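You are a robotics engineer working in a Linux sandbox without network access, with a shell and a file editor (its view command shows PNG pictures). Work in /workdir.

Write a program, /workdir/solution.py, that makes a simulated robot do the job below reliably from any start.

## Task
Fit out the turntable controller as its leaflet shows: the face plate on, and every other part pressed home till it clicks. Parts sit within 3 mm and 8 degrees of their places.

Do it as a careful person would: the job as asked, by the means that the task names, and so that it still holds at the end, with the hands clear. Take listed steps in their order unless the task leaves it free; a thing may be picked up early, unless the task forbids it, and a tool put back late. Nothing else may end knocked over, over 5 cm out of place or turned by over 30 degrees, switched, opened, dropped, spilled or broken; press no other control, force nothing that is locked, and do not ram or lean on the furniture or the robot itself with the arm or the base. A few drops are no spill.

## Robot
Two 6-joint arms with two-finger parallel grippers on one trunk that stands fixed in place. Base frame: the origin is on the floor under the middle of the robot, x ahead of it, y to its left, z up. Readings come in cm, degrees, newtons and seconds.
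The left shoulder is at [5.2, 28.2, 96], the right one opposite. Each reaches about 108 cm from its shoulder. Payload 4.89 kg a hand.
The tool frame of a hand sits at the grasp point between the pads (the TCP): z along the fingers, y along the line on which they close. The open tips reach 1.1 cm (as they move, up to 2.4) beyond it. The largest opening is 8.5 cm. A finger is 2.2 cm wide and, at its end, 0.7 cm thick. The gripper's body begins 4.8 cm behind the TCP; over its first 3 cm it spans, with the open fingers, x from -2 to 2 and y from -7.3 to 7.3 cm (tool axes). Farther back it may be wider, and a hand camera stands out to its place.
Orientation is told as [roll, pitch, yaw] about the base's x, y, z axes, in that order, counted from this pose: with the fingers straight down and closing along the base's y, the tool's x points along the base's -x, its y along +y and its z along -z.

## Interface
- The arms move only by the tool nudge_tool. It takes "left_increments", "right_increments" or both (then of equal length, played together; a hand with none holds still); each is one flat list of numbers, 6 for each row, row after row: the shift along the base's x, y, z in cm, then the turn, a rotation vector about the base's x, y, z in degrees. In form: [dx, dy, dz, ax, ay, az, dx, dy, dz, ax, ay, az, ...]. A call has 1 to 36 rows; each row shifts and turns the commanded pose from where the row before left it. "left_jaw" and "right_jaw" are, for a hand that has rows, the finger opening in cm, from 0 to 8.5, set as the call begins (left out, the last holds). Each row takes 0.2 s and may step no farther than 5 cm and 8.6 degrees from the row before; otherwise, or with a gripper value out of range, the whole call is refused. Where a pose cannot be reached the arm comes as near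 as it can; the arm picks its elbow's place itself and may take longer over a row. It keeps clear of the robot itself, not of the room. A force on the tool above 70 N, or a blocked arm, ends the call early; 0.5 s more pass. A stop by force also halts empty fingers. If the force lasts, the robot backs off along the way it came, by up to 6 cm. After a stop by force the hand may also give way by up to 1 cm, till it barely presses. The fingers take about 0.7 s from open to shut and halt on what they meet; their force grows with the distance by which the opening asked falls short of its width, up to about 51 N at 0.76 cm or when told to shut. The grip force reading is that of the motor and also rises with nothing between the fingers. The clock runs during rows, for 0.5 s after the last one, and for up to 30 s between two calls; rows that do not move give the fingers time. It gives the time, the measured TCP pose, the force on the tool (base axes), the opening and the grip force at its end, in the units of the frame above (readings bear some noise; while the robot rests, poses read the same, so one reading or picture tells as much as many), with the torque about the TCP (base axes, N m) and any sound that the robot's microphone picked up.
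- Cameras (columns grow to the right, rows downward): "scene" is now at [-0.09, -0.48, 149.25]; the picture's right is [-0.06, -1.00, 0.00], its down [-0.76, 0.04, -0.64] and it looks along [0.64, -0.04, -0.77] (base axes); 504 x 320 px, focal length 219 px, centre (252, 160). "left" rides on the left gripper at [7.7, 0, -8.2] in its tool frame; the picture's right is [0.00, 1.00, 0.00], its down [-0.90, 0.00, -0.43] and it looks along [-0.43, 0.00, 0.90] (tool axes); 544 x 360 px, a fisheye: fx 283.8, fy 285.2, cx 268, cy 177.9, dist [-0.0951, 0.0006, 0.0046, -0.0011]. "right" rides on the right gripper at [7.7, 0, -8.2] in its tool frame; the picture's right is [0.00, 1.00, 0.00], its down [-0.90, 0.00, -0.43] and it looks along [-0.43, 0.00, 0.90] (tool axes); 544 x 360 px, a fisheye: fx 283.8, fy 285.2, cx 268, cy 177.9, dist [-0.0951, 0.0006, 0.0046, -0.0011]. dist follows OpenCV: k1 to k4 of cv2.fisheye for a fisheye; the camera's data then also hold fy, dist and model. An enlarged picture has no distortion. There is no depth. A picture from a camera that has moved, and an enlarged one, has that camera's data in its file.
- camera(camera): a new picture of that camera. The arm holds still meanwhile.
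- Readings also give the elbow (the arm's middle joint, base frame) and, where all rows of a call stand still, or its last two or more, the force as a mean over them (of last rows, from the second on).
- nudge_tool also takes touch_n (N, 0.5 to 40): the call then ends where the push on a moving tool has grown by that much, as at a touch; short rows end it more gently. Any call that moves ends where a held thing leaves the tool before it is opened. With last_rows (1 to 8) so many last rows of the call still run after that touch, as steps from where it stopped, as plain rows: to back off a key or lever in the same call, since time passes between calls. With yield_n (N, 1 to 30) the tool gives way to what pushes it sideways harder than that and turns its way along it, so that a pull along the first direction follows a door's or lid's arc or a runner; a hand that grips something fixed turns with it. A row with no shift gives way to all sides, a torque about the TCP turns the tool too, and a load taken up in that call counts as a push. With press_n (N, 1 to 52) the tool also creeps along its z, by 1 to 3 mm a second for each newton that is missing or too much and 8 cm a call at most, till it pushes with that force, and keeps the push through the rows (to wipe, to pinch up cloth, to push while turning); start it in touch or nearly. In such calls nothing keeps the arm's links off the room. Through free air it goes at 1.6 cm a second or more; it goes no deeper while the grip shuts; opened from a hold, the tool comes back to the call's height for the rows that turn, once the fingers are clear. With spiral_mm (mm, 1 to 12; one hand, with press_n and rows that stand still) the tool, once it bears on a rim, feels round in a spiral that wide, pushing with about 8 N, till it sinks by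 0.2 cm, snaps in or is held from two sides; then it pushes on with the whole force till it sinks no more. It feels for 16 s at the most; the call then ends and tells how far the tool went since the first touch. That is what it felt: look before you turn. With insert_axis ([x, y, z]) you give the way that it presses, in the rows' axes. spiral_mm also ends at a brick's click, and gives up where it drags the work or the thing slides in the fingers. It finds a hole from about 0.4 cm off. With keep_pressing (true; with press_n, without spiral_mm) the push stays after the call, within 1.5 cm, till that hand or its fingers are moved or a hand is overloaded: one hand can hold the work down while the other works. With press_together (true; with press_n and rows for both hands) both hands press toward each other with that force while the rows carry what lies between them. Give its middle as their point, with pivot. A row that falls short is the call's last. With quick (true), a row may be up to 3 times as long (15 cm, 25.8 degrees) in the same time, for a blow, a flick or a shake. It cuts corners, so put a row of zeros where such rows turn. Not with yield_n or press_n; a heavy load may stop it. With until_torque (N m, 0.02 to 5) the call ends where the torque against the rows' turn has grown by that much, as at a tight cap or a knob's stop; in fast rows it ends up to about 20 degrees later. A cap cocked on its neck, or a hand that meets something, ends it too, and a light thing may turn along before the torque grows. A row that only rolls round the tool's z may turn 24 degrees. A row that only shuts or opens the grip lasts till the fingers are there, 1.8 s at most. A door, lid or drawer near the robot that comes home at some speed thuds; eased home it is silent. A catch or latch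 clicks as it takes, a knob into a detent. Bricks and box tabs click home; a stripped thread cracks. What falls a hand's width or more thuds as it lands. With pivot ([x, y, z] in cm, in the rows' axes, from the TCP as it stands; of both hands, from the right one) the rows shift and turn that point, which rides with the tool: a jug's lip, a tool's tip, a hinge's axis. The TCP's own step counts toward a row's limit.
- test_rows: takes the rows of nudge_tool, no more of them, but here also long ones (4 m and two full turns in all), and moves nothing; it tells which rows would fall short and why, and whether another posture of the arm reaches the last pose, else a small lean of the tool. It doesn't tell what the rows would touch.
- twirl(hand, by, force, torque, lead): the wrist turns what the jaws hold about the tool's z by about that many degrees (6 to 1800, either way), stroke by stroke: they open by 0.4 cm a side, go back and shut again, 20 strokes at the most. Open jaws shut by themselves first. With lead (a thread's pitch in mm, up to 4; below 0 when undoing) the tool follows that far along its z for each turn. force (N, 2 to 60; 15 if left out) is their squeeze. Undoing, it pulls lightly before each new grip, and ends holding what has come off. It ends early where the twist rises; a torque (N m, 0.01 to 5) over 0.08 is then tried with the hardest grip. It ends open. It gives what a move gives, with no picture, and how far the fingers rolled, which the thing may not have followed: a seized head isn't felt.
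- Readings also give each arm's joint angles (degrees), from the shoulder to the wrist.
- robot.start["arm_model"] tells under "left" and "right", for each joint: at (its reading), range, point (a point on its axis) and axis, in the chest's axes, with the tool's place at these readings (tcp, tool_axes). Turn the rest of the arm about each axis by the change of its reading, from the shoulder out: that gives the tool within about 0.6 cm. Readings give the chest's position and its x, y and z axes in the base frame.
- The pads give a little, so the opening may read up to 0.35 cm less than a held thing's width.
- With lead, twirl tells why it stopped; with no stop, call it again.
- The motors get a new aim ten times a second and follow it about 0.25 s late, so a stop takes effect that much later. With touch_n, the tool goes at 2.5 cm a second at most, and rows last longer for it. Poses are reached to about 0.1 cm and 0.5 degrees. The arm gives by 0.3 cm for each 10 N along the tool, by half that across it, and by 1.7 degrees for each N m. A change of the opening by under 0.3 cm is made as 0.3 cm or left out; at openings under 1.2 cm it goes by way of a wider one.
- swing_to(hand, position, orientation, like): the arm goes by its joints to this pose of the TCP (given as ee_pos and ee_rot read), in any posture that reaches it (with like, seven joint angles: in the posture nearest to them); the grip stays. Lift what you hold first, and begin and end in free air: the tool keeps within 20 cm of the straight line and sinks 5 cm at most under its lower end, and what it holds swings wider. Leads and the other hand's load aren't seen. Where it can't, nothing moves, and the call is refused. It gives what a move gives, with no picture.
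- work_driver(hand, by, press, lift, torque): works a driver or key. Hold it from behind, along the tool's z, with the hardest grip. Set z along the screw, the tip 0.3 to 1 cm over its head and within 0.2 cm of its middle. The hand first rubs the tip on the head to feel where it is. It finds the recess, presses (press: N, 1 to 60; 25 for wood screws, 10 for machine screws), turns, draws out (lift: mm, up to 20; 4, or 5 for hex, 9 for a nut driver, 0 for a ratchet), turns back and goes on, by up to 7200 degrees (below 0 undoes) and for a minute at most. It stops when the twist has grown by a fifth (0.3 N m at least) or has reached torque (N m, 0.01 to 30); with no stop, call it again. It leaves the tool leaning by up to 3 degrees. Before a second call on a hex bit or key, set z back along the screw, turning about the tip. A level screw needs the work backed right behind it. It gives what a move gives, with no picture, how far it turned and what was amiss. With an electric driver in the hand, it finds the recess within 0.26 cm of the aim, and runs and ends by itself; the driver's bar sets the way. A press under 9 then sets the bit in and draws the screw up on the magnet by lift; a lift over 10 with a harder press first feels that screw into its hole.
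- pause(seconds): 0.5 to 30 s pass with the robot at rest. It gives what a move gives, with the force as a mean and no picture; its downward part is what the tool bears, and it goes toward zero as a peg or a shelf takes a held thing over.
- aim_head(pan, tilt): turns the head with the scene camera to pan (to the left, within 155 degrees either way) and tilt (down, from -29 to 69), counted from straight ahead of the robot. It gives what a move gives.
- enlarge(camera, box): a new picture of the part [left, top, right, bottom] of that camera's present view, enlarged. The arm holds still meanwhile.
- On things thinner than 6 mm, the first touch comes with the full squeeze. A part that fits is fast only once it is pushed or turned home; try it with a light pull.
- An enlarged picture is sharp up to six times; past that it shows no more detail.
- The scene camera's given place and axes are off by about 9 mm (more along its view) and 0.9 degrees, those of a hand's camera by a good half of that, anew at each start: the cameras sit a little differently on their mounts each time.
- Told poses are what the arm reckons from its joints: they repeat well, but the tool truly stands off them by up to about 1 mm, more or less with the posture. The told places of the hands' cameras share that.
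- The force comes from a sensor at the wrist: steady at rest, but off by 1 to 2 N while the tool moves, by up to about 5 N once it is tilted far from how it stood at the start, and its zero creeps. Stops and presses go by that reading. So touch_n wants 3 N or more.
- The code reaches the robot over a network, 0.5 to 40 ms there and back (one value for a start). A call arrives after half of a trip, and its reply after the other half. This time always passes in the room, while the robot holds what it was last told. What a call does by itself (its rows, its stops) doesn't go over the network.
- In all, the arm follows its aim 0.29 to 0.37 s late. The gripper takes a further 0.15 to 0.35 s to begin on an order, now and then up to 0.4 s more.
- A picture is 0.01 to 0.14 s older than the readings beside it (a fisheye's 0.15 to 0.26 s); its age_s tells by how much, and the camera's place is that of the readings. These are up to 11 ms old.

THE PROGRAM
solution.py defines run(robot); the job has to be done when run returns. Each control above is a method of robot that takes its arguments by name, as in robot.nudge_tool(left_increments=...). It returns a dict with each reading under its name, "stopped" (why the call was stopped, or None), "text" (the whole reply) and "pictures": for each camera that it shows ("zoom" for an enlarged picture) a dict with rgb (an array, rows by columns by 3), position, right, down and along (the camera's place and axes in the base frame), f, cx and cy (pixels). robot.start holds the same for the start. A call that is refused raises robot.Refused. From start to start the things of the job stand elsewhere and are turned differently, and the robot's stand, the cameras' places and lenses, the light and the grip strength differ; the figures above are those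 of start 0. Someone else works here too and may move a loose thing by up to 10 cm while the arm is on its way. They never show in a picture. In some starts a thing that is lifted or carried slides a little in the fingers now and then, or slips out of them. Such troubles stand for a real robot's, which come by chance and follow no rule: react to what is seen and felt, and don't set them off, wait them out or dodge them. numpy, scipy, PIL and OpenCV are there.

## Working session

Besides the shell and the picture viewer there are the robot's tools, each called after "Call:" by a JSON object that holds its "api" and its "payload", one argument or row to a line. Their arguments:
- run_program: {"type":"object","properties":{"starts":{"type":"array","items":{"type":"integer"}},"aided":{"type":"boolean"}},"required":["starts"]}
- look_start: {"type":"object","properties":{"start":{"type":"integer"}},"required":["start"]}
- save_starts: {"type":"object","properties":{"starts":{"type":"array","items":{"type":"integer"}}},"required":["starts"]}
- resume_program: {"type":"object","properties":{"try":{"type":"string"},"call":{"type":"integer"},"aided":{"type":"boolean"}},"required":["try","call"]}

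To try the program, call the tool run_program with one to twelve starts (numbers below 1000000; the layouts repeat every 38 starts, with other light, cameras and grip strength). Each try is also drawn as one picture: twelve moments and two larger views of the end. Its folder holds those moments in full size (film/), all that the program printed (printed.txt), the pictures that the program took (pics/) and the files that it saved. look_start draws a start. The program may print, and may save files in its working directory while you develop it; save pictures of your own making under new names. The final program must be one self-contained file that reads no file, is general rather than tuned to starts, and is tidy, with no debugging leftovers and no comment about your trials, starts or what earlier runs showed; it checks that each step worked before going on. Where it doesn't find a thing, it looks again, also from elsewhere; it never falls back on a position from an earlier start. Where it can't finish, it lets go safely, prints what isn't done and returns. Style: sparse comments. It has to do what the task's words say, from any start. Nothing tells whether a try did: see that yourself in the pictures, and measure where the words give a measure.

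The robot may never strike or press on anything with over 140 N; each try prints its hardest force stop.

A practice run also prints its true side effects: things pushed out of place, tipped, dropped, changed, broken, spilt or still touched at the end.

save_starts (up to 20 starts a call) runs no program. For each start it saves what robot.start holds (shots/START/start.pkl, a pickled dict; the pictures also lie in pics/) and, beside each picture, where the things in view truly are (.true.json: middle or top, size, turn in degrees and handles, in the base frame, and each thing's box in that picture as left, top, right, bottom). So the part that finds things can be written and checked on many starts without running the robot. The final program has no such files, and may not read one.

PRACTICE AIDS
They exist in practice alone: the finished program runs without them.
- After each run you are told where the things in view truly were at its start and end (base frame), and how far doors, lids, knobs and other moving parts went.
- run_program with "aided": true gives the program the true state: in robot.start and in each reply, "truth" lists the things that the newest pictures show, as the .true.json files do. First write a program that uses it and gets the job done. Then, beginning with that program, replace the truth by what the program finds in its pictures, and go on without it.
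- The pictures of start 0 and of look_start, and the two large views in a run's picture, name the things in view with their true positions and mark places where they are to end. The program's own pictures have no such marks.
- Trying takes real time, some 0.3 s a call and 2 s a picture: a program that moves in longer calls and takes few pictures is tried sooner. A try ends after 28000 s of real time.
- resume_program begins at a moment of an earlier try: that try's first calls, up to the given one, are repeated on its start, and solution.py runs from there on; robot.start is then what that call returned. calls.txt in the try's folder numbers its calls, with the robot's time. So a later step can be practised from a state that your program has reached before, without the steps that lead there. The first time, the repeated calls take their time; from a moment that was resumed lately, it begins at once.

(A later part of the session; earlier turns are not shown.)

```bash
cd /workdir && ls && wc -l src/*.py x_*.py
```

```text
bench_parts.py
build.py
core.py
dev.py
ds.py
g.pkl
g2.pkl
g3.pkl
g4.pkl
lg.py
lib0.py
mont.py
odd.py
pics
runs
shots
simplan.py
solution.py
src
start0
t1.py
t2.py
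t3.py
t4.py
t5.py
t6.py
t7.py
tab.py
u1.py
u2.py
u3.py
u4.py
u5.py
u6.py
x_data.py
x_job.py
x_log.py
x_look.py
x_probe.py
x_run.py
   66 src/a_head.py
  119 src/b_shape.py
  136 src/c_view.py
   97 src/d_models.py
   74 src/e_arm.py
   89 src/f_room.py
   76 src/g_colour.py
  113 src/h_pose.py
  194 src/i_find.py
   82 src/j_hand.py
  292 src/k_bench.py
  238 src/l_plan.py
  211 src/m_work.py
   26 x_data.py
   12 x_job.py
   49 x_log.py
    8 x_look.py
   27 x_probe.py
   50 x_run.py
 1959 total
```

```bash
cd /workdir && cat src/a_head.py src/b_shape.py src/d_models.py src/e_arm.py
```

```text
"""Fits out the turntable controller: finds each part, stands it up, and presses it home."""
import copy

import cv2
import numpy as np
from scipy.optimize import least_squares
from scipy.spatial.transform import Rotation

X, Y, Z = np.eye(3)


# ---------------------------------------------------------------- poses

def unit(v):
    v = np.asarray(v, float)
    return v / np.maximum(np.linalg.norm(v, axis=-1, keepdims=True), 1e-12)


def turn(axis, degrees):
    return cv2.Rodrigues(unit(axis) * np.radians(degrees))[0]


def pose(R=None, p=(0, 0, 0)):
    T = np.eye(4)
    T[:3, :3] = np.eye(3) if R is None else R
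    T[:3, 3] = p
    return T


def inverse(T):
    return pose(T[:3, :3].T, -T[:3, :3].T @ T[:3, 3])


def carry(T, points):
    return np.asarray(points, float) @ T[:3, :3].T + T[:3, 3]


def shifted(T, by):
    return pose(T[:3, :3], T[:3, 3] + by)


def turn_between(A, B):
    """Rotation vector, in degrees about the base's axes, from pose A to pose B."""
    return Rotation.from_matrix(B[:3, :3] @ A[:3, :3].T).as_rotvec(degrees=True)


def angle(a, b):
    return np.degrees(np.arccos(np.clip(unit(a) @ unit(b), -1, 1)))


def swing(a, b):
    """The least rotation that takes direction a to direction b."""
    axis = np.cross(a, b)
    if np.linalg.norm(axis) < 1e-9:
        axis = np.cross(a, X if abs(unit(a)[0]) < 0.9 else Y)
    return turn(axis, angle(a, b))


def heading(T):
    return np.degrees(np.arctan2(T[1, 0], T[0, 0]))


def spaced(a, b, step):
    n = max(1, int(round(abs(b - a) / step)))
    return a + (b - a) * (np.arange(n) + 0.5) / n


# ---------------------------------------------------------------- shapes

class Shape:
    """Edge samples to match in pictures, and convex solids that hide what lies behind them.

    A sample holds a point, its tangent, the normals of its two faces, the edge's rounding,
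    and whether it also shows as a crease when both faces are in view.
    """

    def __init__(self, step=0.2):
        self.step = step
        self.rows = np.zeros((0, 14))
        self.solids = []
        self.corners = []

    def add(self, points, tangent, a, b, rounding=0.0, crease=True):
        n = len(points)
        columns = [np.broadcast_to(v, (n, 3)) for v in (points, tangent, a, b)]
        self.rows = np.vstack([self.rows, np.hstack(columns + [np.tile([rounding, crease], (n, 1))])])
        return self

    def line(self, p, q, a, b=None, rounding=0.0, crease=True):
        p, q = np.array(p, float), np.array(q, float)
        length = np.linalg.norm(q - p)
        points = p + np.outer(spaced(0, length, self.step), unit(q - p))
        return self.add(points, unit(q - p), a, a if b is None else b, rounding, crease)

    def frame(self, middle, size, a, b=None, rounding=0.0):
        """A level rectangle; its face normals are given as (outward, upward)."""
        b = a if b is None else b
        for out, along in ((X, Y), (-X, Y), (Y, X), (-Y, X)):
            mid = np.array(middle) + out * (np.abs(out[:2]) @ size / 2 - rounding)
            half = along * (along[:2] @ size / 2 - rounding)
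            self.line(mid - half, mid + half, unit(a[0] * out + a[1] * Z), unit(b[0] * out + b[1] * Z), rounding)
        return self

    def ring(self, middle, radius, a, b=None, rounding=0.0, crease=True):
        """A level circle; its face normals are given as (outward, upward)."""
        b = a if b is None else b
        t = spaced(0, 2 * np.pi, min(0.4, self.step / radius))
        out = np.stack([np.cos(t), np.sin(t), 0 * t], 1)
        return self.add(np.array(middle) + (radius - rounding) * out, np.cross(Z, out),
                        unit(a[0] * out + a[1] * Z), unit(b[0] * out + b[1] * Z), rounding, crease)

    def block(self, xy, size, low, high, rounding=0.0, under=True):
        x, y = xy
        self.frame((x, y, high - rounding), size, (1, 0), (0, 1), rounding)
        if under:
            self.frame((x, y, low + rounding), size, (1, 0), (0, -1), rounding)
        for i in (-1, 1):
            for j in (-1, 1):
                c = (x + i * (size[0] / 2 - rounding), y + j * (size[1] / 2 - rounding))
                self.line((*c, low + rounding), (*c, high - rounding), i * X, j * Y, rounding)
        return self.solid_box((x, y, (low + high) / 2), (*size, high - low), rounding / 2)

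    def rod(self, xy, radius, low, high, rounding=0.0):
        """The two side outlines of an upright cylinder."""
        axis = np.array([(*xy, z) for z in spaced(low + rounding, high - rounding, self.step)])
        for side in (Z, -Z):
            self.add(axis, side, 0 * Z, 0 * Z, radius)
        t = np.arange(16) * np.pi / 8
        out = np.stack([np.cos(t), np.sin(t), 0 * t], 1)
        reach = out[:, :2] @ xy + 0.97 * radius - rounding / 2 - 0.02
        caps = [[0, 0, 1, high - rounding / 2 - 0.02], [0, 0, -1, -low - rounding / 2 - 0.02]]
        self.solids.append(np.vstack([np.column_stack([out, reach]), caps]))
        self.corners.append(np.vstack([radius * out + (*xy, z) for z in (low, high)]))
        return self

    def solid_box(self, middle, size, shrink=0.0):
        normals = np.vstack([np.eye(3), -np.eye(3)])
        half = np.array(size) / 2
        self.solids.append(np.column_stack([normals, normals @ middle + np.tile(half, 2) - shrink - 0.02]))
        self.corners.append(middle + half * np.array([(i, j, k) for i in (-1, 1) for j in (-1, 1) for k in (-1, 1)]))
        return self

    def placed(self, T):
        """The solids as they stand at pose T."""
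        return [np.column_stack([s[:, :3] @ T[:3, :3].T, s[:, 3] + s[:, :3] @ T[:3, :3].T @ T[:3, 3]])
                for s in self.solids]

    def joined(self, other, T):
        """This shape with another one at pose T."""
        both, rows = Shape(), other.rows.copy()
        rows[:, :12] = (rows[:, :12].reshape(-1, 3) @ T[:3, :3].T).reshape(-1, 12)
        rows[:, :3] += T[:3, 3]
        both.rows, both.solids = np.vstack([self.rows, rows]), self.solids + other.placed(T)
        return both

    def outline(self, eye):
        """The edges that face an eye at this point: rows, points, tangents, and which are contours."""
        P, T, A, B = (self.rows[:, i:i + 3] for i in (0, 3, 6, 9))
        rounding, crease = self.rows[:, 12], self.rows[:, 13] > 0
        ray = unit(P - eye)
        a, b = -(A * ray).sum(1), -(B * ray).sum(1)
        round_side = ~A.any(1)
        contour = ((a > 0) != (b > 0)) | round_side
        across = unit(np.cross(T, ray))
        across[(across * (A + B)).sum(1) < 0] *= -1
        points = P + rounding[:, None] * np.where(contour[:, None], across, unit(A + B))
        keep = (contour | (crease & (np.minimum(a, b) > 0.05))) & (np.abs((T * ray).sum(1)) < 0.95)
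        rows = np.flatnonzero(keep)
        rows = rows[~hidden(points[rows], eye, self.solids)]
        return rows, points[rows], across[rows], contour[rows]


def hidden(points, eye, solids):
    """Which points have one of the solids between them and the eye."""
    out = np.zeros(len(points), bool)
    ray = eye - points
    for s in solids:
        slope = ray @ s[:, :3].T
        slope[np.abs(slope) < 1e-9] = 1e-9
        t = (s[:, 3] - points @ s[:, :3].T) / slope
        enter = np.where(slope < 0, t, 0).max(1)
        leave = np.where(slope > 0, t, 1).min(1)
        out |= np.maximum(enter, 0) < np.minimum(leave, 1)
    return out


# ---------------------------------------------------------------- the kit, in cm

PCB, RIM, SHOULDER = 2.8, 3.6, 4.55
BORES = {"relay": ((-7.4, 4.6), (2.46, 1.82)), "fuse 1": ((2.2, 4.6), (2.26, 0.91)),
         "fuse 2": ((6.8, 4.6), (2.26, 0.91)), "short": ((-7.4, 0.4), (1.58, 1.06)),
         "long": ((-2.2, 0.4), (3.10, 1.06)), "timer": ((5.0, 0.4), (4.26, 1.16))}
CAP_RING, SHAFTS, LAMP = (-2.6, 4.6), ((-6.2, -4.6), (-0.4, -4.6)), (6.2, -4.6)


def chassis_shape():
    s = Shape(0.35)
    s.frame((0, 0, PCB - 0.31), (21, 14.4), (1, 0), (0, 1), 0.15)
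    s.rows[:, 13] = 0
    s.frame((0, 0, PCB), (20.4, 13.8), (1, 0), (0, 1))
    s.solid_box((0, 0, PCB / 2), (21, 14.4, PCB), 0.3)
    s.step = 0.2
    for (x, y), bore in BORES.values():
        outer = np.add(bore, 0.64)
        s.frame((x, y, RIM), outer, (1, 0), (0, 1))
        s.frame((x, y, RIM - 0.1), bore, (0, 1))
        s.solid_box((x, y, (PCB + RIM - 0.1) / 2), (*outer, RIM - 0.1 - PCB))
    s.ring((*CAP_RING, RIM), 1.535, (1, 0), (0, 1)).ring((*CAP_RING, RIM), 1.26, (0, 1))
    s.solid_box((*CAP_RING, PCB + 0.35), (2.6, 2.6, 0.7))
    for xy in SHAFTS + (LAMP,):
        s.ring((*xy, SHOULDER), 0.94, (1, 0), (0, 1)).rod(xy, 0.94, PCB, SHOULDER)
    for xy in SHAFTS:
        s.ring((*xy, 6.05), 0.3, (1, 0), (1, 1), crease=False).rod(xy, 0.3, 4.95, 6.05)
        s.rod(xy, 0.46, SHOULDER, 4.95)
    return s.ring((*LAMP, 5.55), 0.52, (1, 0), (1, 1)).rod(LAMP, 0.52, SHOULDER, 5.55)


CHASSIS = chassis_shape()


class Kind:
    """A kind of part. Its frame has the origin under its foot and z up, as it sits when fitted."""

    def __init__(self, colour, shape, size, grip, round=False):
        self.colour, self.shape, self.size = colour, shape, np.array(size, float)
        self.grip, self.round = grip, round
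        self.middle = np.array([0, 0, size[2] / 2])
        self.corners = np.vstack(shape.corners)
        self.radius = np.linalg.norm(self.corners - self.middle, axis=1).max()


def plug_in(colour, size, foot):
    s = Shape(0.15).block((0, 0), size[:2], 0.82, size[2], 0.05)
    s.frame((0, 0, 0), np.subtract(foot, 0.16), (1, -0.4), (0, -1))
    for i in (-1, 1):
        for j in (-1, 1):
            xy = (i * foot[0] / 2, j * foot[1] / 2)
            s.line((*xy, 0.2), (*xy, 0.8), i * X, j * Y)
    s.solid_box((0, 0, 0.45), (*foot, 0.9), 0.07)
    return Kind(colour, s, size, (0.85, size[2]))


def capacitor():
    s = Shape(0.15).rod((0, 0), 1.24, 0, 3.9, 0.15)
    s.ring((0, 0, 3.74), 1.24, (1, 0), (0, 1), 0.16, False).ring((0, 0, 3.9), 0.99, (0, 1))
    s.ring((0, 0, 0), 1.12, (1, -1), (0, -1)).ring((0, 0, 0.15), 1.24, (1, 0), (1, -1), crease=False)
    return Kind("purple", s, (2.48, 2.48, 3.9), (0.9, 3.75), True)


def knob():
    s = Shape(0.12).rod((0, 0), 1.08, 0, 1.2).rod((0, 0), 1.01, 1.1, 1.6, 0.15)
    s.ring((0, 0, 1.44), 1.01, (1, 0), (0, 1), 0.16, False).ring((0, 0, 1.6), 0.76, (0, 1))
    s.ring((0, 0, 0), 1.08, (1, 0), (0, -1))
    return Kind("black", s, (2.18, 2.18, 1.6), (0, 1.25), True)


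def lens():
    s = Shape(0.12).rod((0, 0), 0.84, 0, 0.95).ring((0, 0, 0), 0.84, (1, 0), (0, -1))
    for a in np.radians(np.arange(5, 90, 10)):
        normals = [(np.cos(b) / 0.84, np.sin(b) / 0.68) for b in (a - 0.087, a + 0.087)]
        s.ring((0, 0, 0.95 + 0.68 * np.sin(a)), 0.84 * np.cos(a), *normals, crease=False)
    s.corners.append(s.rows[s.rows[:, 2] > 1.1, :3][::3])
    return Kind("red", s, (1.68, 1.68, 1.62), (0, 1.05), True)


def face_plate():
    s = Shape(0.3).frame((0, 0, 1.5), (19.2, 4), (1, 0), (0, 1)).solid_box((0, 0, 0.75), (19.2, 4, 1.5))
    for j in (-1, 1):
        s.line((-9.6, 2 * j, 0), (9.6, 2 * j, 0), j * Y)
    s.step = 0.1
    for (x, _), radius in zip(SHAFTS + (LAMP,), (0.48, 0.48, 0.545)):
        s.ring((x, 0, 1.5), radius, (0, 1))
    return Kind("white", s, (19.2, 4, 1.5), (0, 1.5))


KINDS = {"relay": plug_in("orange", (2.8, 2.2, 4.2), (2.4, 1.76)),
         "capacitor": capacitor(),
         "fuse carrier": plug_in("black", (2.6, 1.2, 2.4), (2.2, 0.84)),
         "short plug": plug_in("green", (1.72, 1.3, 2.39), (1.52, 1.0)),
         "long plug": plug_in("green", (3.22, 1.3, 2.39), (3.04, 1.0)),
         "timer": plug_in("blue", (4.6, 1.5, 3.0), (4.2, 1.1)),
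         "face plate": face_plate(), "knob": knob(), "lens": lens()}

# ---------------------------------------------------------------- the arms

DOWN = np.diag([-1.0, 1.0, -1.0])
MIRROR = np.diag([1.0, -1.0, 1.0, 1.0])
BASE = np.array([6.0, -42.0, 96.0])
UPPER, FORE, WRIST, SIDE, HAND = 42.5, 39.2, 10.0, 13.4, 24.2
CAMERA = pose(np.array([[0, 1, 0], [-0.9029, 0, -0.4297], [-0.4297, 0, 0.9029]]).T, (7.7, 0, -8.15))
OPEN = 8.5


def tip_reach(opening):
    """How far the finger tips stand beyond the TCP."""
    return np.sqrt(5.75 ** 2 - (opening / 2 - 0.55) ** 2) - 3.3


def upright(yaw, lean=0.0):
    """Fingers down and the camera facing along yaw; a positive lean raises the camera."""
    return turn(Z, yaw) @ turn(Y, lean) @ DOWN


class Posture:
    """The joints that put a hand at pose T. The left arm mirrors the right one."""

    def __init__(self, side, T):
        flip = MIRROR if side == "left" else np.eye(4)
        T = flip @ T @ flip
        x, z = T[:3, 0], T[:3, 2]
        centre = T[:3, 3] - HAND * z - BASE
        self.pan = np.arctan2(centre[1], centre[0]) - np.arcsin(SIDE / max(np.hypot(*centre[:2]), SIDE))
        out = np.array([np.cos(self.pan), np.sin(self.pan), 0])
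        across = np.array([-out[1], out[0], 0])
        pitch, bend = np.arctan2(z @ out, -z[2]), -np.arcsin(np.clip(z @ across, -1, 1))
        link = np.cos(pitch) * out + np.sin(pitch) * Z
        roll = np.arctan2(link @ T[:3, 1], -link @ x)
        self.wrist = np.degrees([pitch, bend, roll])
        far, high = centre @ out - WRIST * np.cos(pitch), centre[2] - WRIST * np.sin(pitch)
        self.stretch = np.hypot(far, high)
        elbow = np.arccos(np.clip((self.stretch ** 2 - UPPER ** 2 - FORE ** 2) / (2 * UPPER * FORE), -1, 1))
        lift = np.arctan2(far, high) - np.arctan2(FORE * np.sin(elbow), UPPER + FORE * np.cos(elbow))
        self.ok = 18 < self.stretch < UPPER + FORE - 0.6 and abs(self.wrist[2]) < 170 and abs(self.wrist[1]) < 70
        joints = [UPPER * (np.sin(lift) * out + np.cos(lift) * Z), far * out + high * Z, centre]
        self.elbow, self.knuckle, self.centre = (carry(flip, BASE + j) for j in joints)
        self.across = flip[:3, :3] @ across


def pose_for(side, position, wrist):
    """The hand's pose at this position with the wrist's pitch, bend and roll as given."""
    flip = MIRROR if side == "left" else np.eye(4)
    local = turn(Y, -wrist[0]) @ turn(X, -wrist[1]) @ DOWN @ turn(Z, wrist[2])
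    T = pose(DOWN, flip[:3, :3] @ position)
    for _ in range(6):
        T[:3, :3] = turn(Z, np.degrees(Posture("right", T).pan)) @ local
    return flip @ T @ flip


def glide(side, A, B, step=4.0, swivel=7.5):
    """Poses from A to B: a straight line, with the wrist's joints turning evenly."""
    a, b = Posture(side, A).wrist, Posture(side, B).wrist
    n = max(np.linalg.norm(B[:3, 3] - A[:3, 3]) / step, np.linalg.norm(b - a) / swivel,
            np.linalg.norm(turn_between(A, B)) / swivel, 1)
    shares = np.linspace(0, 1, int(np.ceil(n)) + 1)[1:-1]
    return [pose_for(side, A[:3, 3] + s * (B[:3, 3] - A[:3, 3]), a + s * (b - a)) for s in shares] + [B]


def rows_along(start, poses):
    rows = []
    for T in poses:
        row = np.concatenate([T[:3, 3] - start[:3, 3], turn_between(start, T)])
        n = int(max(np.linalg.norm(row[:3]) / 4.8, np.linalg.norm(row[3:]) / 8.4)) + 1
        rows += [row / n] * n
        start = T
    return rows
```

```bash
cd /workdir && cat src/f_room.py src/j_hand.py src/k_bench.py
```

```text
# ---------------------------------------------------------------- keeping clear

def box(middle, size, T=np.eye(4)):
    """A box as one row: its middle, half sizes and axes, for a frame at pose T."""
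    return np.concatenate([carry(T, middle), np.array(size) / 2, T[:3, :3].T.ravel()])[None]


def between(low, high, T=np.eye(4)):
    return box(np.add(low, high) / 2, np.abs(np.subtract(high, low)), T)


def moved(boxes, T):
    axes = boxes[:, 6:].reshape(-1, 3, 3) @ T[:3, :3].T
    return np.hstack([carry(T, boxes[:, :3]), boxes[:, 3:6], axes.reshape(-1, 9)])


def as_solids(boxes):
    axes = boxes[:, 6:].reshape(-1, 3, 3)
    return [np.column_stack([np.vstack([a, -a]), np.concatenate([a @ b[:3], -a @ b[:3]]) + np.tile(b[3:6], 2)])
            for a, b in zip(axes, boxes)]


def clearance(A, B, shifts=np.zeros((1, 3)), enough=3.0):
    """The least gap between boxes A and boxes B, for each shift of A; negative where they overlap."""
    a, b = A[:, 6:].reshape(-1, 3, 3), B[:, 6:].reshape(-1, 3, 3)
    span_a = (np.abs(a) * A[:, 3:6, None]).sum(1) + np.ptp(shifts, axis=0) / 2 + enough
    span_b = (np.abs(b) * B[:, 3:6, None]).sum(1)
    apart = A[:, None, :3] + (shifts.min(0) + shifts.max(0)) / 2 - B[None, :, :3]
    i, j = np.nonzero((np.abs(apart) < span_a[:, None] + span_b[None]).all(2))
    if not len(i):
        return np.full(len(shifts), enough)
    a, b = a[i], b[j]
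    axes = np.concatenate([a, b, np.cross(a[:, :, None], b[:, None]).reshape(-1, 9, 3)], 1)
    length = np.linalg.norm(axes, axis=2)
    axes = axes / np.maximum(length, 0.05)[..., None]
    radius = (np.abs(axes @ a.transpose(0, 2, 1)) * A[i, None, 3:6]).sum(2)
    radius += (np.abs(axes @ b.transpose(0, 2, 1)) * B[j, None, 3:6]).sum(2) + 99 * (length < 0.05)
    offset = axes @ (A[i, :3] - B[j, :3])[..., None] + axes @ shifts.T
    return np.minimum((np.abs(offset) - radius[..., None]).max(1).min(0), enough)


def finger_boxes(opening):
    y, tip = opening / 2, tip_reach(opening)
    return np.vstack([between((-x, side * (y + inner), tip - top), (x, side * (y + outer), tip - end))
                      for side in (-1, 1) for x, inner, outer, top, end in (
                          (1.1, 0, 0.68, 3.75, 0), (0.75, 0.6, 1.35, 4, 0.55),
                          (1.95, 0.1, 1.45, 7.5, 3.85), (1.4, 1, 3.4, 7.5, 4.4))])


HAND_BODY = np.vstack([between((-2, -7.5, -10.3), (2, 7.5, -4.8)), between((-3.8, -3.8, -19), (3.8, 3.8, -8.8)),
                       between((-5.9, -1.8, -12.7), (-3.4, 1.8, -8.4)), between((3.7, -1, -13.2), (7, 1, -10.5)),
                       box((0, 0, -1.9), (2.9, 2.9, 3.3), CAMERA), between((-4.5, -4.5, -30), (4.5, 4.5, -19))])


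def beam(p, q, width):
    return box((0, 0, 0), (width, width, np.linalg.norm(q - p) + width), pose(swing(Z, unit(q - p)), (p + q) / 2))


def body_boxes(side, T):
    """All of a hand at pose T but its fingers, with the wrist and the forearm."""
    arm = Posture(side, T)
    bend = arm.knuckle + SIDE * arm.across
    return np.vstack([moved(HAND_BODY, T), beam(bend, arm.centre, 9), beam(arm.knuckle, bend, 9),
                      beam(arm.elbow, arm.knuckle, 9)])


def part_boxes(kind, T):
    if not kind.round:
        return box(kind.middle, kind.size, T)
    size = kind.size * (1, 0.42, 1)
    return np.vstack([box(kind.middle, size, T @ pose(turn(Z, a))) for a in (0, 45, 90, 135)])


def chassis_boxes(T):
    boxes = [box((0, 0, PCB / 2), (21, 14.4, PCB), T), box((*CAP_RING, PCB), (2.9, 2.9, 1.6), T)]
    boxes += [box((*xy, PCB), (*np.add(bore, 0.64), 1.6), T) for xy, bore in BORES.values()]
    boxes += [box((*xy, PCB), (1.8, 1.8, 3.5), T) for xy in SHAFTS + (LAMP,)]
    boxes += [box((*xy, 5), (0.7, 0.7, 2.3), T) for xy in SHAFTS] + [box((*LAMP, 5), (1, 1, 1.3), T)]
    return np.vstack(boxes)


BOARD_SIZE = (62.0, 30.0, 0.9)
SHEET = pose(turn(X, -27), (0, -9.65, 0))


def leaflet_boxes(T):
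    return np.vstack([between((-21, 0, 0), (21, 6, 29.8), T @ SHEET), between((-21, -3, 0), (21, 9.7, 13), T)])


# ---------------------------------------------------------------- working a hand

STILL = np.zeros(6)


class Hand:
    """One arm with its gripper and camera."""

    def __init__(self, robot, side):
        self.robot, self.side = robot, side
        self.base = BASE * (1, -1 if side == "left" else 1, 1)
        self.lens = robot.start["pictures"][side]
        self.correction, self.cast = np.eye(4), np.zeros(2)
        self.calibrated = self.parked = False
        self.load = None
        self.clicks = 0
        self.read(robot.start)

    def read(self, reply):
        R = Rotation.from_euler("xyz", reply[self.side + "_ee_rot"], degrees=True).as_matrix()
        self.T = pose(R @ DOWN, reply[self.side + "_ee_pos"])
        self.opening = reply[self.side + "_opening"]
        self.force = np.array(reply.get(self.side + "_mean force", reply[self.side + "_wrist_force"]))
        self.stopped = reply.get("stopped")
        self.clicks += "click" in reply.get("text", "").lower()

    def send(self, rows, jaw=None, **options):
        """Plays rows; tells whether they ran to their end."""
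        self.parked = False
        if jaw is not None:
            options[self.side + "_jaw"] = float(np.clip(jaw, 0, OPEN))
        for i in range(0, len(rows), 36):
            options[self.side + "_increments"] = np.ravel(rows[i:i + 36]).tolist()
            self.read(self.robot.nudge_tool(**options))
            if self.stopped:
                return False
        return True

    def can(self, poses):
        """Asks the robot whether the arm can follow these poses."""
        stops = [self.T] + poses[len(poses) % 3:-1:3][-34:] + poses[-1:]
        rows = [[*(B[:3, 3] - A[:3, 3]), *turn_between(A, B)] for A, B in zip(stops, stops[1:])]
        try:
            return "short" not in self.robot.test_rows(**{self.side + "_increments": np.ravel(rows).tolist()})["text"]
        except self.robot.Refused:
            return True

    def slide(self, T, step=3.0, rest=0, **options):
        """Goes to T in a straight line, in rows of about so many cm."""
        row = np.concatenate([T[:3, 3] - self.T[:3, 3], turn_between(self.T, T)])
        n = int(max(np.linalg.norm(row[:3]) / step, np.linalg.norm(row[3:]) / 5)) + 1
        return self.send([row / n] * n + [STILL] * rest, **options)

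    def settle(self, T, within=0.07):
        for _ in range(4):
            if np.linalg.norm(T[:3, 3] - self.T[:3, 3]) < within and np.linalg.norm(turn_between(self.T, T)) < 0.6:
                break
            self.slide(T, 1.0, rest=1)

    def grip(self, opening):
        self.send([STILL] * 5, jaw=opening)

    def boxes(self, T, opening=None):
        """The room that the hand takes at pose T, with what it holds."""
        boxes = [body_boxes(self.side, T), moved(finger_boxes(self.opening if opening is None else opening), T)]
        return np.vstack(boxes + ([part_boxes(self.load.kind, T @ self.load.T)] if self.load else []))

    def photo(self, point, radius, blockers=()):
        """An enlarged picture of so many cm round a point."""
        q, lens = carry(inverse(self.T @ CAMERA @ self.correction), point), self.lens
        off = np.arctan2(np.hypot(*q[:2]), q[2])
        off *= np.polyval([*lens["dist"][::-1], 1], off ** 2)
        middle = (lens["cx"], lens["cy"]) + off * unit(q[:2]) * (lens["f"], lens["fy"])
        half, size = lens["f"] * np.arctan2(radius, np.linalg.norm(q)), np.array(lens["rgb"].shape[1::-1])
        middle = np.clip(middle, 0.3 * half, size - 0.3 * half)
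        corners = np.concatenate([np.maximum(middle - half, 0), np.minimum(middle + half, size)])
        picture = self.robot.enlarge(camera=self.side, box=corners.tolist())["pictures"]["zoom"]
        own = as_solids(moved(np.vstack([finger_boxes(self.opening), HAND_BODY[:1]]), self.T))
        view = View(picture, self.correction, own + list(blockers), self.cast)
        view.hand = self
        return view

# ---------------------------------------------------------------- the bench

BENCH_HEIGHT = 75.0
HEADROOM = 8.5
DETOURS = (0, 0), (4, 0), (9, 0), (5, 8), (16, 0), (12, 14), (10, -10), (22, 8), (22, 22), (20, -14)
KIT = ["relay", "capacitor", "fuse carrier", "fuse carrier", "short plug", "long plug", "timer",
       "face plate", "knob", "knob", "lens"]


class GiveUp(Exception):
    pass


class Part:
    """A part: at first a coloured patch, after a close look a kind with a pose."""

    def __init__(self, colour, point, name=None, T=None):
        self.colour, self.point, self.name, self.T = colour, point, name, T
        self.shifts = 0

    @property
    def kind(self):
        return KINDS[self.name]

    def put(self, T):
        self.T, self.point = T, carry(T, self.kind.middle)

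    def boxes(self):
        return part_boxes(self.kind, self.T) if self.name else box(self.point, (3, 3, 2.5))


class Bench:
    """Where things are, and how the hands get about and look at them."""

    def __init__(self, robot):
        self.robot = robot
        self.hands = [Hand(robot, "right"), Hand(robot, "left")]
        self.hand = None
        self.board = self.chassis = self.leaflet = None
        self.assembly = CHASSIS
        self.fitted, self.loose, self.cloth = [], [], np.zeros((0, 15))
        self.rays = {}

    @property
    def level(self):
        return self.board[2, 3]

    def ground(self):
        return np.vstack([between((-150, -60, -30), (150, 150, -BOARD_SIZE[2]), self.board),
                          box((0, 0, -5), (*BOARD_SIZE[:2], 10), self.board)])

    def standing(self):
        """What stands on the table and has to be kept clear of; beyond the board's ends nothing is known."""
        boxes = [between((side * 51, y, 0), (side * 120, 70, top), self.board)
                 for side in (-1, 1) for y, top in ((-20, 9), (12, 27))]
        boxes.append(between((-51, 17, 0), (51, 60, 27), self.board) if self.leaflet is None
                     else leaflet_boxes(self.leaflet))
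        if self.chassis is not None:
            boxes += [chassis_boxes(self.chassis)] + [moved(part.boxes(), self.chassis) for part in self.fitted]
        return np.vstack(boxes)

    def clutter(self, but=None):
        return np.vstack([self.cloth] + [part.boxes() for part in self.loose if part is not but])

    def airspace(self):
        """What a travelling hand has to stay out of."""
        return np.vstack([self.standing(), between((-150, -60, -30), (150, 150, HEADROOM), self.board)])

    def screens(self):
        """The solids that can hide a loose part."""
        boxes = [] if self.leaflet is None else [leaflet_boxes(self.leaflet)]
        boxes += [] if self.chassis is None else [chassis_boxes(self.chassis)[:1]]
        return as_solids(np.vstack(boxes)) if boxes else []

    # -- getting about

    def routes(self, hand, start, goal):
        """Clear ways between two poses in free air, the shortest first."""
        room = self.airspace()

        def gap(T):
            return clearance(hand.boxes(T, OPEN), room)[0] if Posture(hand.side, T).ok else -9

        need = min(1.2, max(gap(start), -0.5) - 0.3, gap(goal) - 0.3)
        for lift, inward in DETOURS:
            stops = [shifted(T, lift * Z + inward * unit((hand.base - T[:3, 3]) * (1, 1, 0))) for T in (start, goal)]
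            stops = [start] + stops * (lift > 0) + [goal]
            poses = [T for a, b in zip(stops, stops[1:]) for T in glide(hand.side, a, b)]
            if need > -1 and all(gap(T) >= need for T in poses):
                yield poses

    def over(self, hand, T, opening=None):
        """Pose T, raised till the hand is high enough to travel."""
        boxes = hand.boxes(T, opening)
        low = boxes[:, 2] - (np.abs(boxes[:, 8::3]) * boxes[:, 3:6]).sum(1)
        return shifted(T, max(self.level + HEADROOM + 0.6 - low.min(), 0) * Z)

    def travel(self, hand, goal, jaw=None):
        """Brings a hand to a pose in free air; tells whether it got there."""
        up = self.over(hand, hand.T)
        if up[2, 3] - hand.T[2, 3] > 0.8 and not hand.slide(up):
            return False
        poses = next((poses for poses in self.routes(hand, hand.T, goal) if hand.can(poses)), None)
        if poses is None or not hand.send(rows_along(hand.T, poses) + [STILL] * 3, jaw):
            return False
        return np.linalg.norm(hand.T[:3, 3] - goal[:3, 3]) < 1 and np.linalg.norm(turn_between(hand.T, goal)) < 4

    def rest_pose(self, hand):
        for yaw in np.array([15, 45, 75]) * np.sign(hand.base[1]):
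            T = pose(upright(yaw), hand.base + turn(Z, yaw) @ (40, 0, 18))
            if self.board is None or (np.abs(carry(inverse(self.board), T[:3, 3])[:2]) > (43, 30)).any():
                break
        return T

    def park(self, hand):
        goal = self.rest_pose(hand)
        if not hand.parked and np.linalg.norm(goal - hand.T) > 1 and not self.travel(hand, goal):
            self.withdraw(hand)
        hand.parked = True

    def withdraw(self, hand):
        """Straight up and back to the rest pose, with no need of a map."""
        goal = self.rest_pose(hand)
        back = 0.2 * (goal[:3, 3] - hand.T[:3, 3]) * (1, 1, 0)
        low = shifted(hand.T, np.clip(goal[2, 3] - hand.T[2, 3], 0, 8) * Z)
        high = pose(hand.T[:3, :3], (*(hand.T[:3, 3] + back)[:2], goal[2, 3]))
        hand.send(rows_along(hand.T, [low, high] + glide(hand.side, high, goal)))

    def use(self, hand):
        """Makes this the working hand, with the other one out of its way."""
        for other in self.hands:
            if other is not hand:
                self.park(other)
        self.hand = hand
        if not hand.calibrated and self.chassis is not None:
            hand.calibrated = True
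            self.calibrate(hand)

    # -- looking

    def viewpoints(self, hand, point, radius, distance):
        for yaw in range(0, 360, 30):
            for lean in (35, 22, 8, -8, -24):
                R = upright(yaw, lean)
                for off in (20, 5, -10) if radius < distance / 4 else (9,):
                    ray = R @ CAMERA[:3, :3] @ turn(X, off) @ Z
                    T = pose(R, point - distance * ray - R @ CAMERA[:3, 3])
                    arm = Posture(hand.side, T)
                    if arm.ok and angle(ray, -Z) < 52:
                        yield T, ray, arm.wrist

    def look(self, point, radius, distance, dislike, hands=None):
        """A view of a point from the reachable pose that dislike(pose, ray) rates lowest, or None."""
        choices = []
        for hand in hands or self.hands:
            now = Posture(hand.side, hand.T).wrist
            extra = 0 if hand is self.hand else 25 + 0.1 * np.linalg.norm(point - hand.base)
            choices += [(dislike(T, ray) + 0.1 * np.linalg.norm(wrist - now) + extra, hand, T, ray)
                        for T, ray, wrist in self.viewpoints(hand, point, radius, distance)]
        room, screens, tries = self.airspace(), self.screens(), 0
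        corners = point + 0.25 * radius * np.array([Z, X, -X, Y, -Y]) * (1, 1, 0)
        for _, hand, T, ray in sorted(choices, key=lambda choice: choice[0]):
            if clearance(hand.boxes(T, OPEN), room)[0] < 0.8 or tries > 10:
                continue
            if radius < 10 and hidden(corners, point - distance * ray, screens).mean() > 0.3:
                continue
            self.use(hand)
            if self.travel(hand, T, None if hand.load else OPEN):
                return hand.photo(point, radius)
            tries += 1
        return None

    def overview(self, x, y, hands=None):
        """A wide view of a place on the board, from a direction unlike the earlier ones."""
        rays = self.rays.setdefault((x, y), [])
        view = self.look(carry(self.board, (x, y, 0)), 20, 42, fresh(rays, 14, 25), hands)
        if view:
            rays.append(view.T[:3, 2])
            view.cast = view.hand.cast = colour_cast(view.rgb, view.cast)
        return view

    def find_board(self):
        best = board_in_scene(View(self.robot.start["pictures"]["scene"]), BENCH_HEIGHT)
        for hand in self.hands:
            self.withdraw(hand)
        for pan in (None, 0, -35, 35, -70, 70):
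            if best[0] < (4 if pan is None else 25):
                break
            if pan is not None:
                self.robot.aim_head(pan=pan, tilt=52)
            view = View(self.robot.camera(camera="scene")["pictures"]["scene"])
            best = min(best, board_in_scene(view, BENCH_HEIGHT), key=lambda fit: fit[0])
        if best[0] > 35:
            raise GiveUp("the work board was not found")
        self.board = facing_away(best[1])

    def find_chassis(self, hands=None):
        for x, y in ((0, 0), (0, 0), (-14, 0), (14, 0), (0, 8), (0, -8)):
            view = self.overview(x, y, hands)
            found = view and find_chassis(self.assembly, [view], self.board)
            if found is not None:
                self.chassis = pose(turn(Z, heading(found)), found[:3, 3])
                return
        raise GiveUp("the chassis was not found")

    def calibrate(self, hand):
        """Finds how the hand's camera sits on its mount, by looking at the chassis from several sides."""
        for _ in range(3):
            poses, views = [], []

            def dislike(T, ray):
                spin = min([np.linalg.norm(turn_between(T, U)) for U in poses] + [90])
                lean = min([angle(T[:3, 2], U[:3, 2]) for U in poses] + [40])
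                return max(angle(ray, -Z), 35) - 0.4 * spin - lean

            for _ in range(4):
                view = self.look(carry(self.chassis, PCB * Z), 11, 27, dislike, [hand])
                if view:
                    poses.append(hand.T)
                    views.append(view)
            correction, chassis, misfit = calibration(self.assembly, views, self.chassis)
            if misfit < 0.04:
                hand.correction, self.chassis = correction, pose(turn(Z, heading(chassis)), chassis[:3, 3])
                self.board[2, 3] = chassis[2, 3]
                return
            self.find_chassis([hand])

    def survey(self):
        """Maps the board, the leaflet and the cloth, and notes every patch that may be a loose part."""
        views = [self.overview(x, y) for x, y in ((-22, -4), (-22, 14), (0, 14), (0, -4), (22, -4), (22, 14))]
        views = [view for view in views if view]
        self.board = find_board(views, self.board)
        if self.leaflet is None:
            self.leaflet = find_leaflet(views, self.board)
        for view in views:
            view.blockers += self.screens()
        self.cloth = cloth_boxes(views, self.board)
        known, self.loose = [part for part in self.loose if part.name], []
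        for colour, point, T in sightings(views, self.board):
            same = [p for p in known if p.colour == colour and np.linalg.norm(p.point - point) < 1.2]
            self.loose.append(same[0] if same else Part(colour, point, T=T))
            known = [p for p in known if p not in same[:1]]

    def inspect(self, part):
        """Looks closely at a part till its kind and pose are plain. If it isn't there, it is struck off."""
        names = [name for name in KINDS if KINDS[name].colour == part.colour]
        plate = part.colour == "white"
        views, rays, readings, sure = [], [], [], False
        while len(rays) < 4 and not sure:
            view = self.look(part.point, *((12.5, 28) if plate else (4.5, 22)), fresh(rays, 15, 45))
            if view is None:
                break
            rays.append(unit(part.point - view.eye))
            if not plate:
                outline = outline_near(view, part.colour, part.point, 2.0)
                if outline is None and len(rays) > len(views) + 1:
                    break
                if outline is None:
                    continue
                if not views:
                    part.point = view.on_level(cv2.convexHull(outline)[:, 0].mean(0), part.point[2])
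            views.append(view)
            if len(views) > 1:
                levels = (self.level, self.level - BOARD_SIZE[2])
                readings = read_plate(views, part.T) if plate else read_part(names, views, part.point, levels)
                sure = bool(readings) and readings[0][0] > 0.25 and lead(readings) > (0.02 if plate else 0.1)
        if readings and readings[0][0] > (0.4 if plate else 0.03):
            part.name = readings[0][1]
            part.put(readings[0][2])
            self.loose = [p for p in self.loose if p is part or p.colour != part.colour
                          or np.linalg.norm(p.point - part.point) > 0.8 * part.kind.radius]
            return True
        self.loose.remove(part)
        return False


def fresh(rays, slant, spread):
    """Rates a first view by how steep it is, later ones by how far they are from the earlier rays."""
    def dislike(_, ray):
        if not rays:
            return 1.5 * max(angle(ray, -Z), slant)
        return -1.5 * min(spread, *(angle(ray, other) for other in rays)) + max(angle(ray, -Z) - spread, 0) / 2
    return dislike


def lead(readings):
    """By how much the best reading beats the best one that tells another story."""
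    score, name, T = readings[0]
    rivals = [s for s, other, U in readings[1:]
              if other != name or name == "face plate" or apart(KINDS[name], T[:3, :3], U[:3, :3]) > 20]
    return score - max(rivals, default=-1)
```

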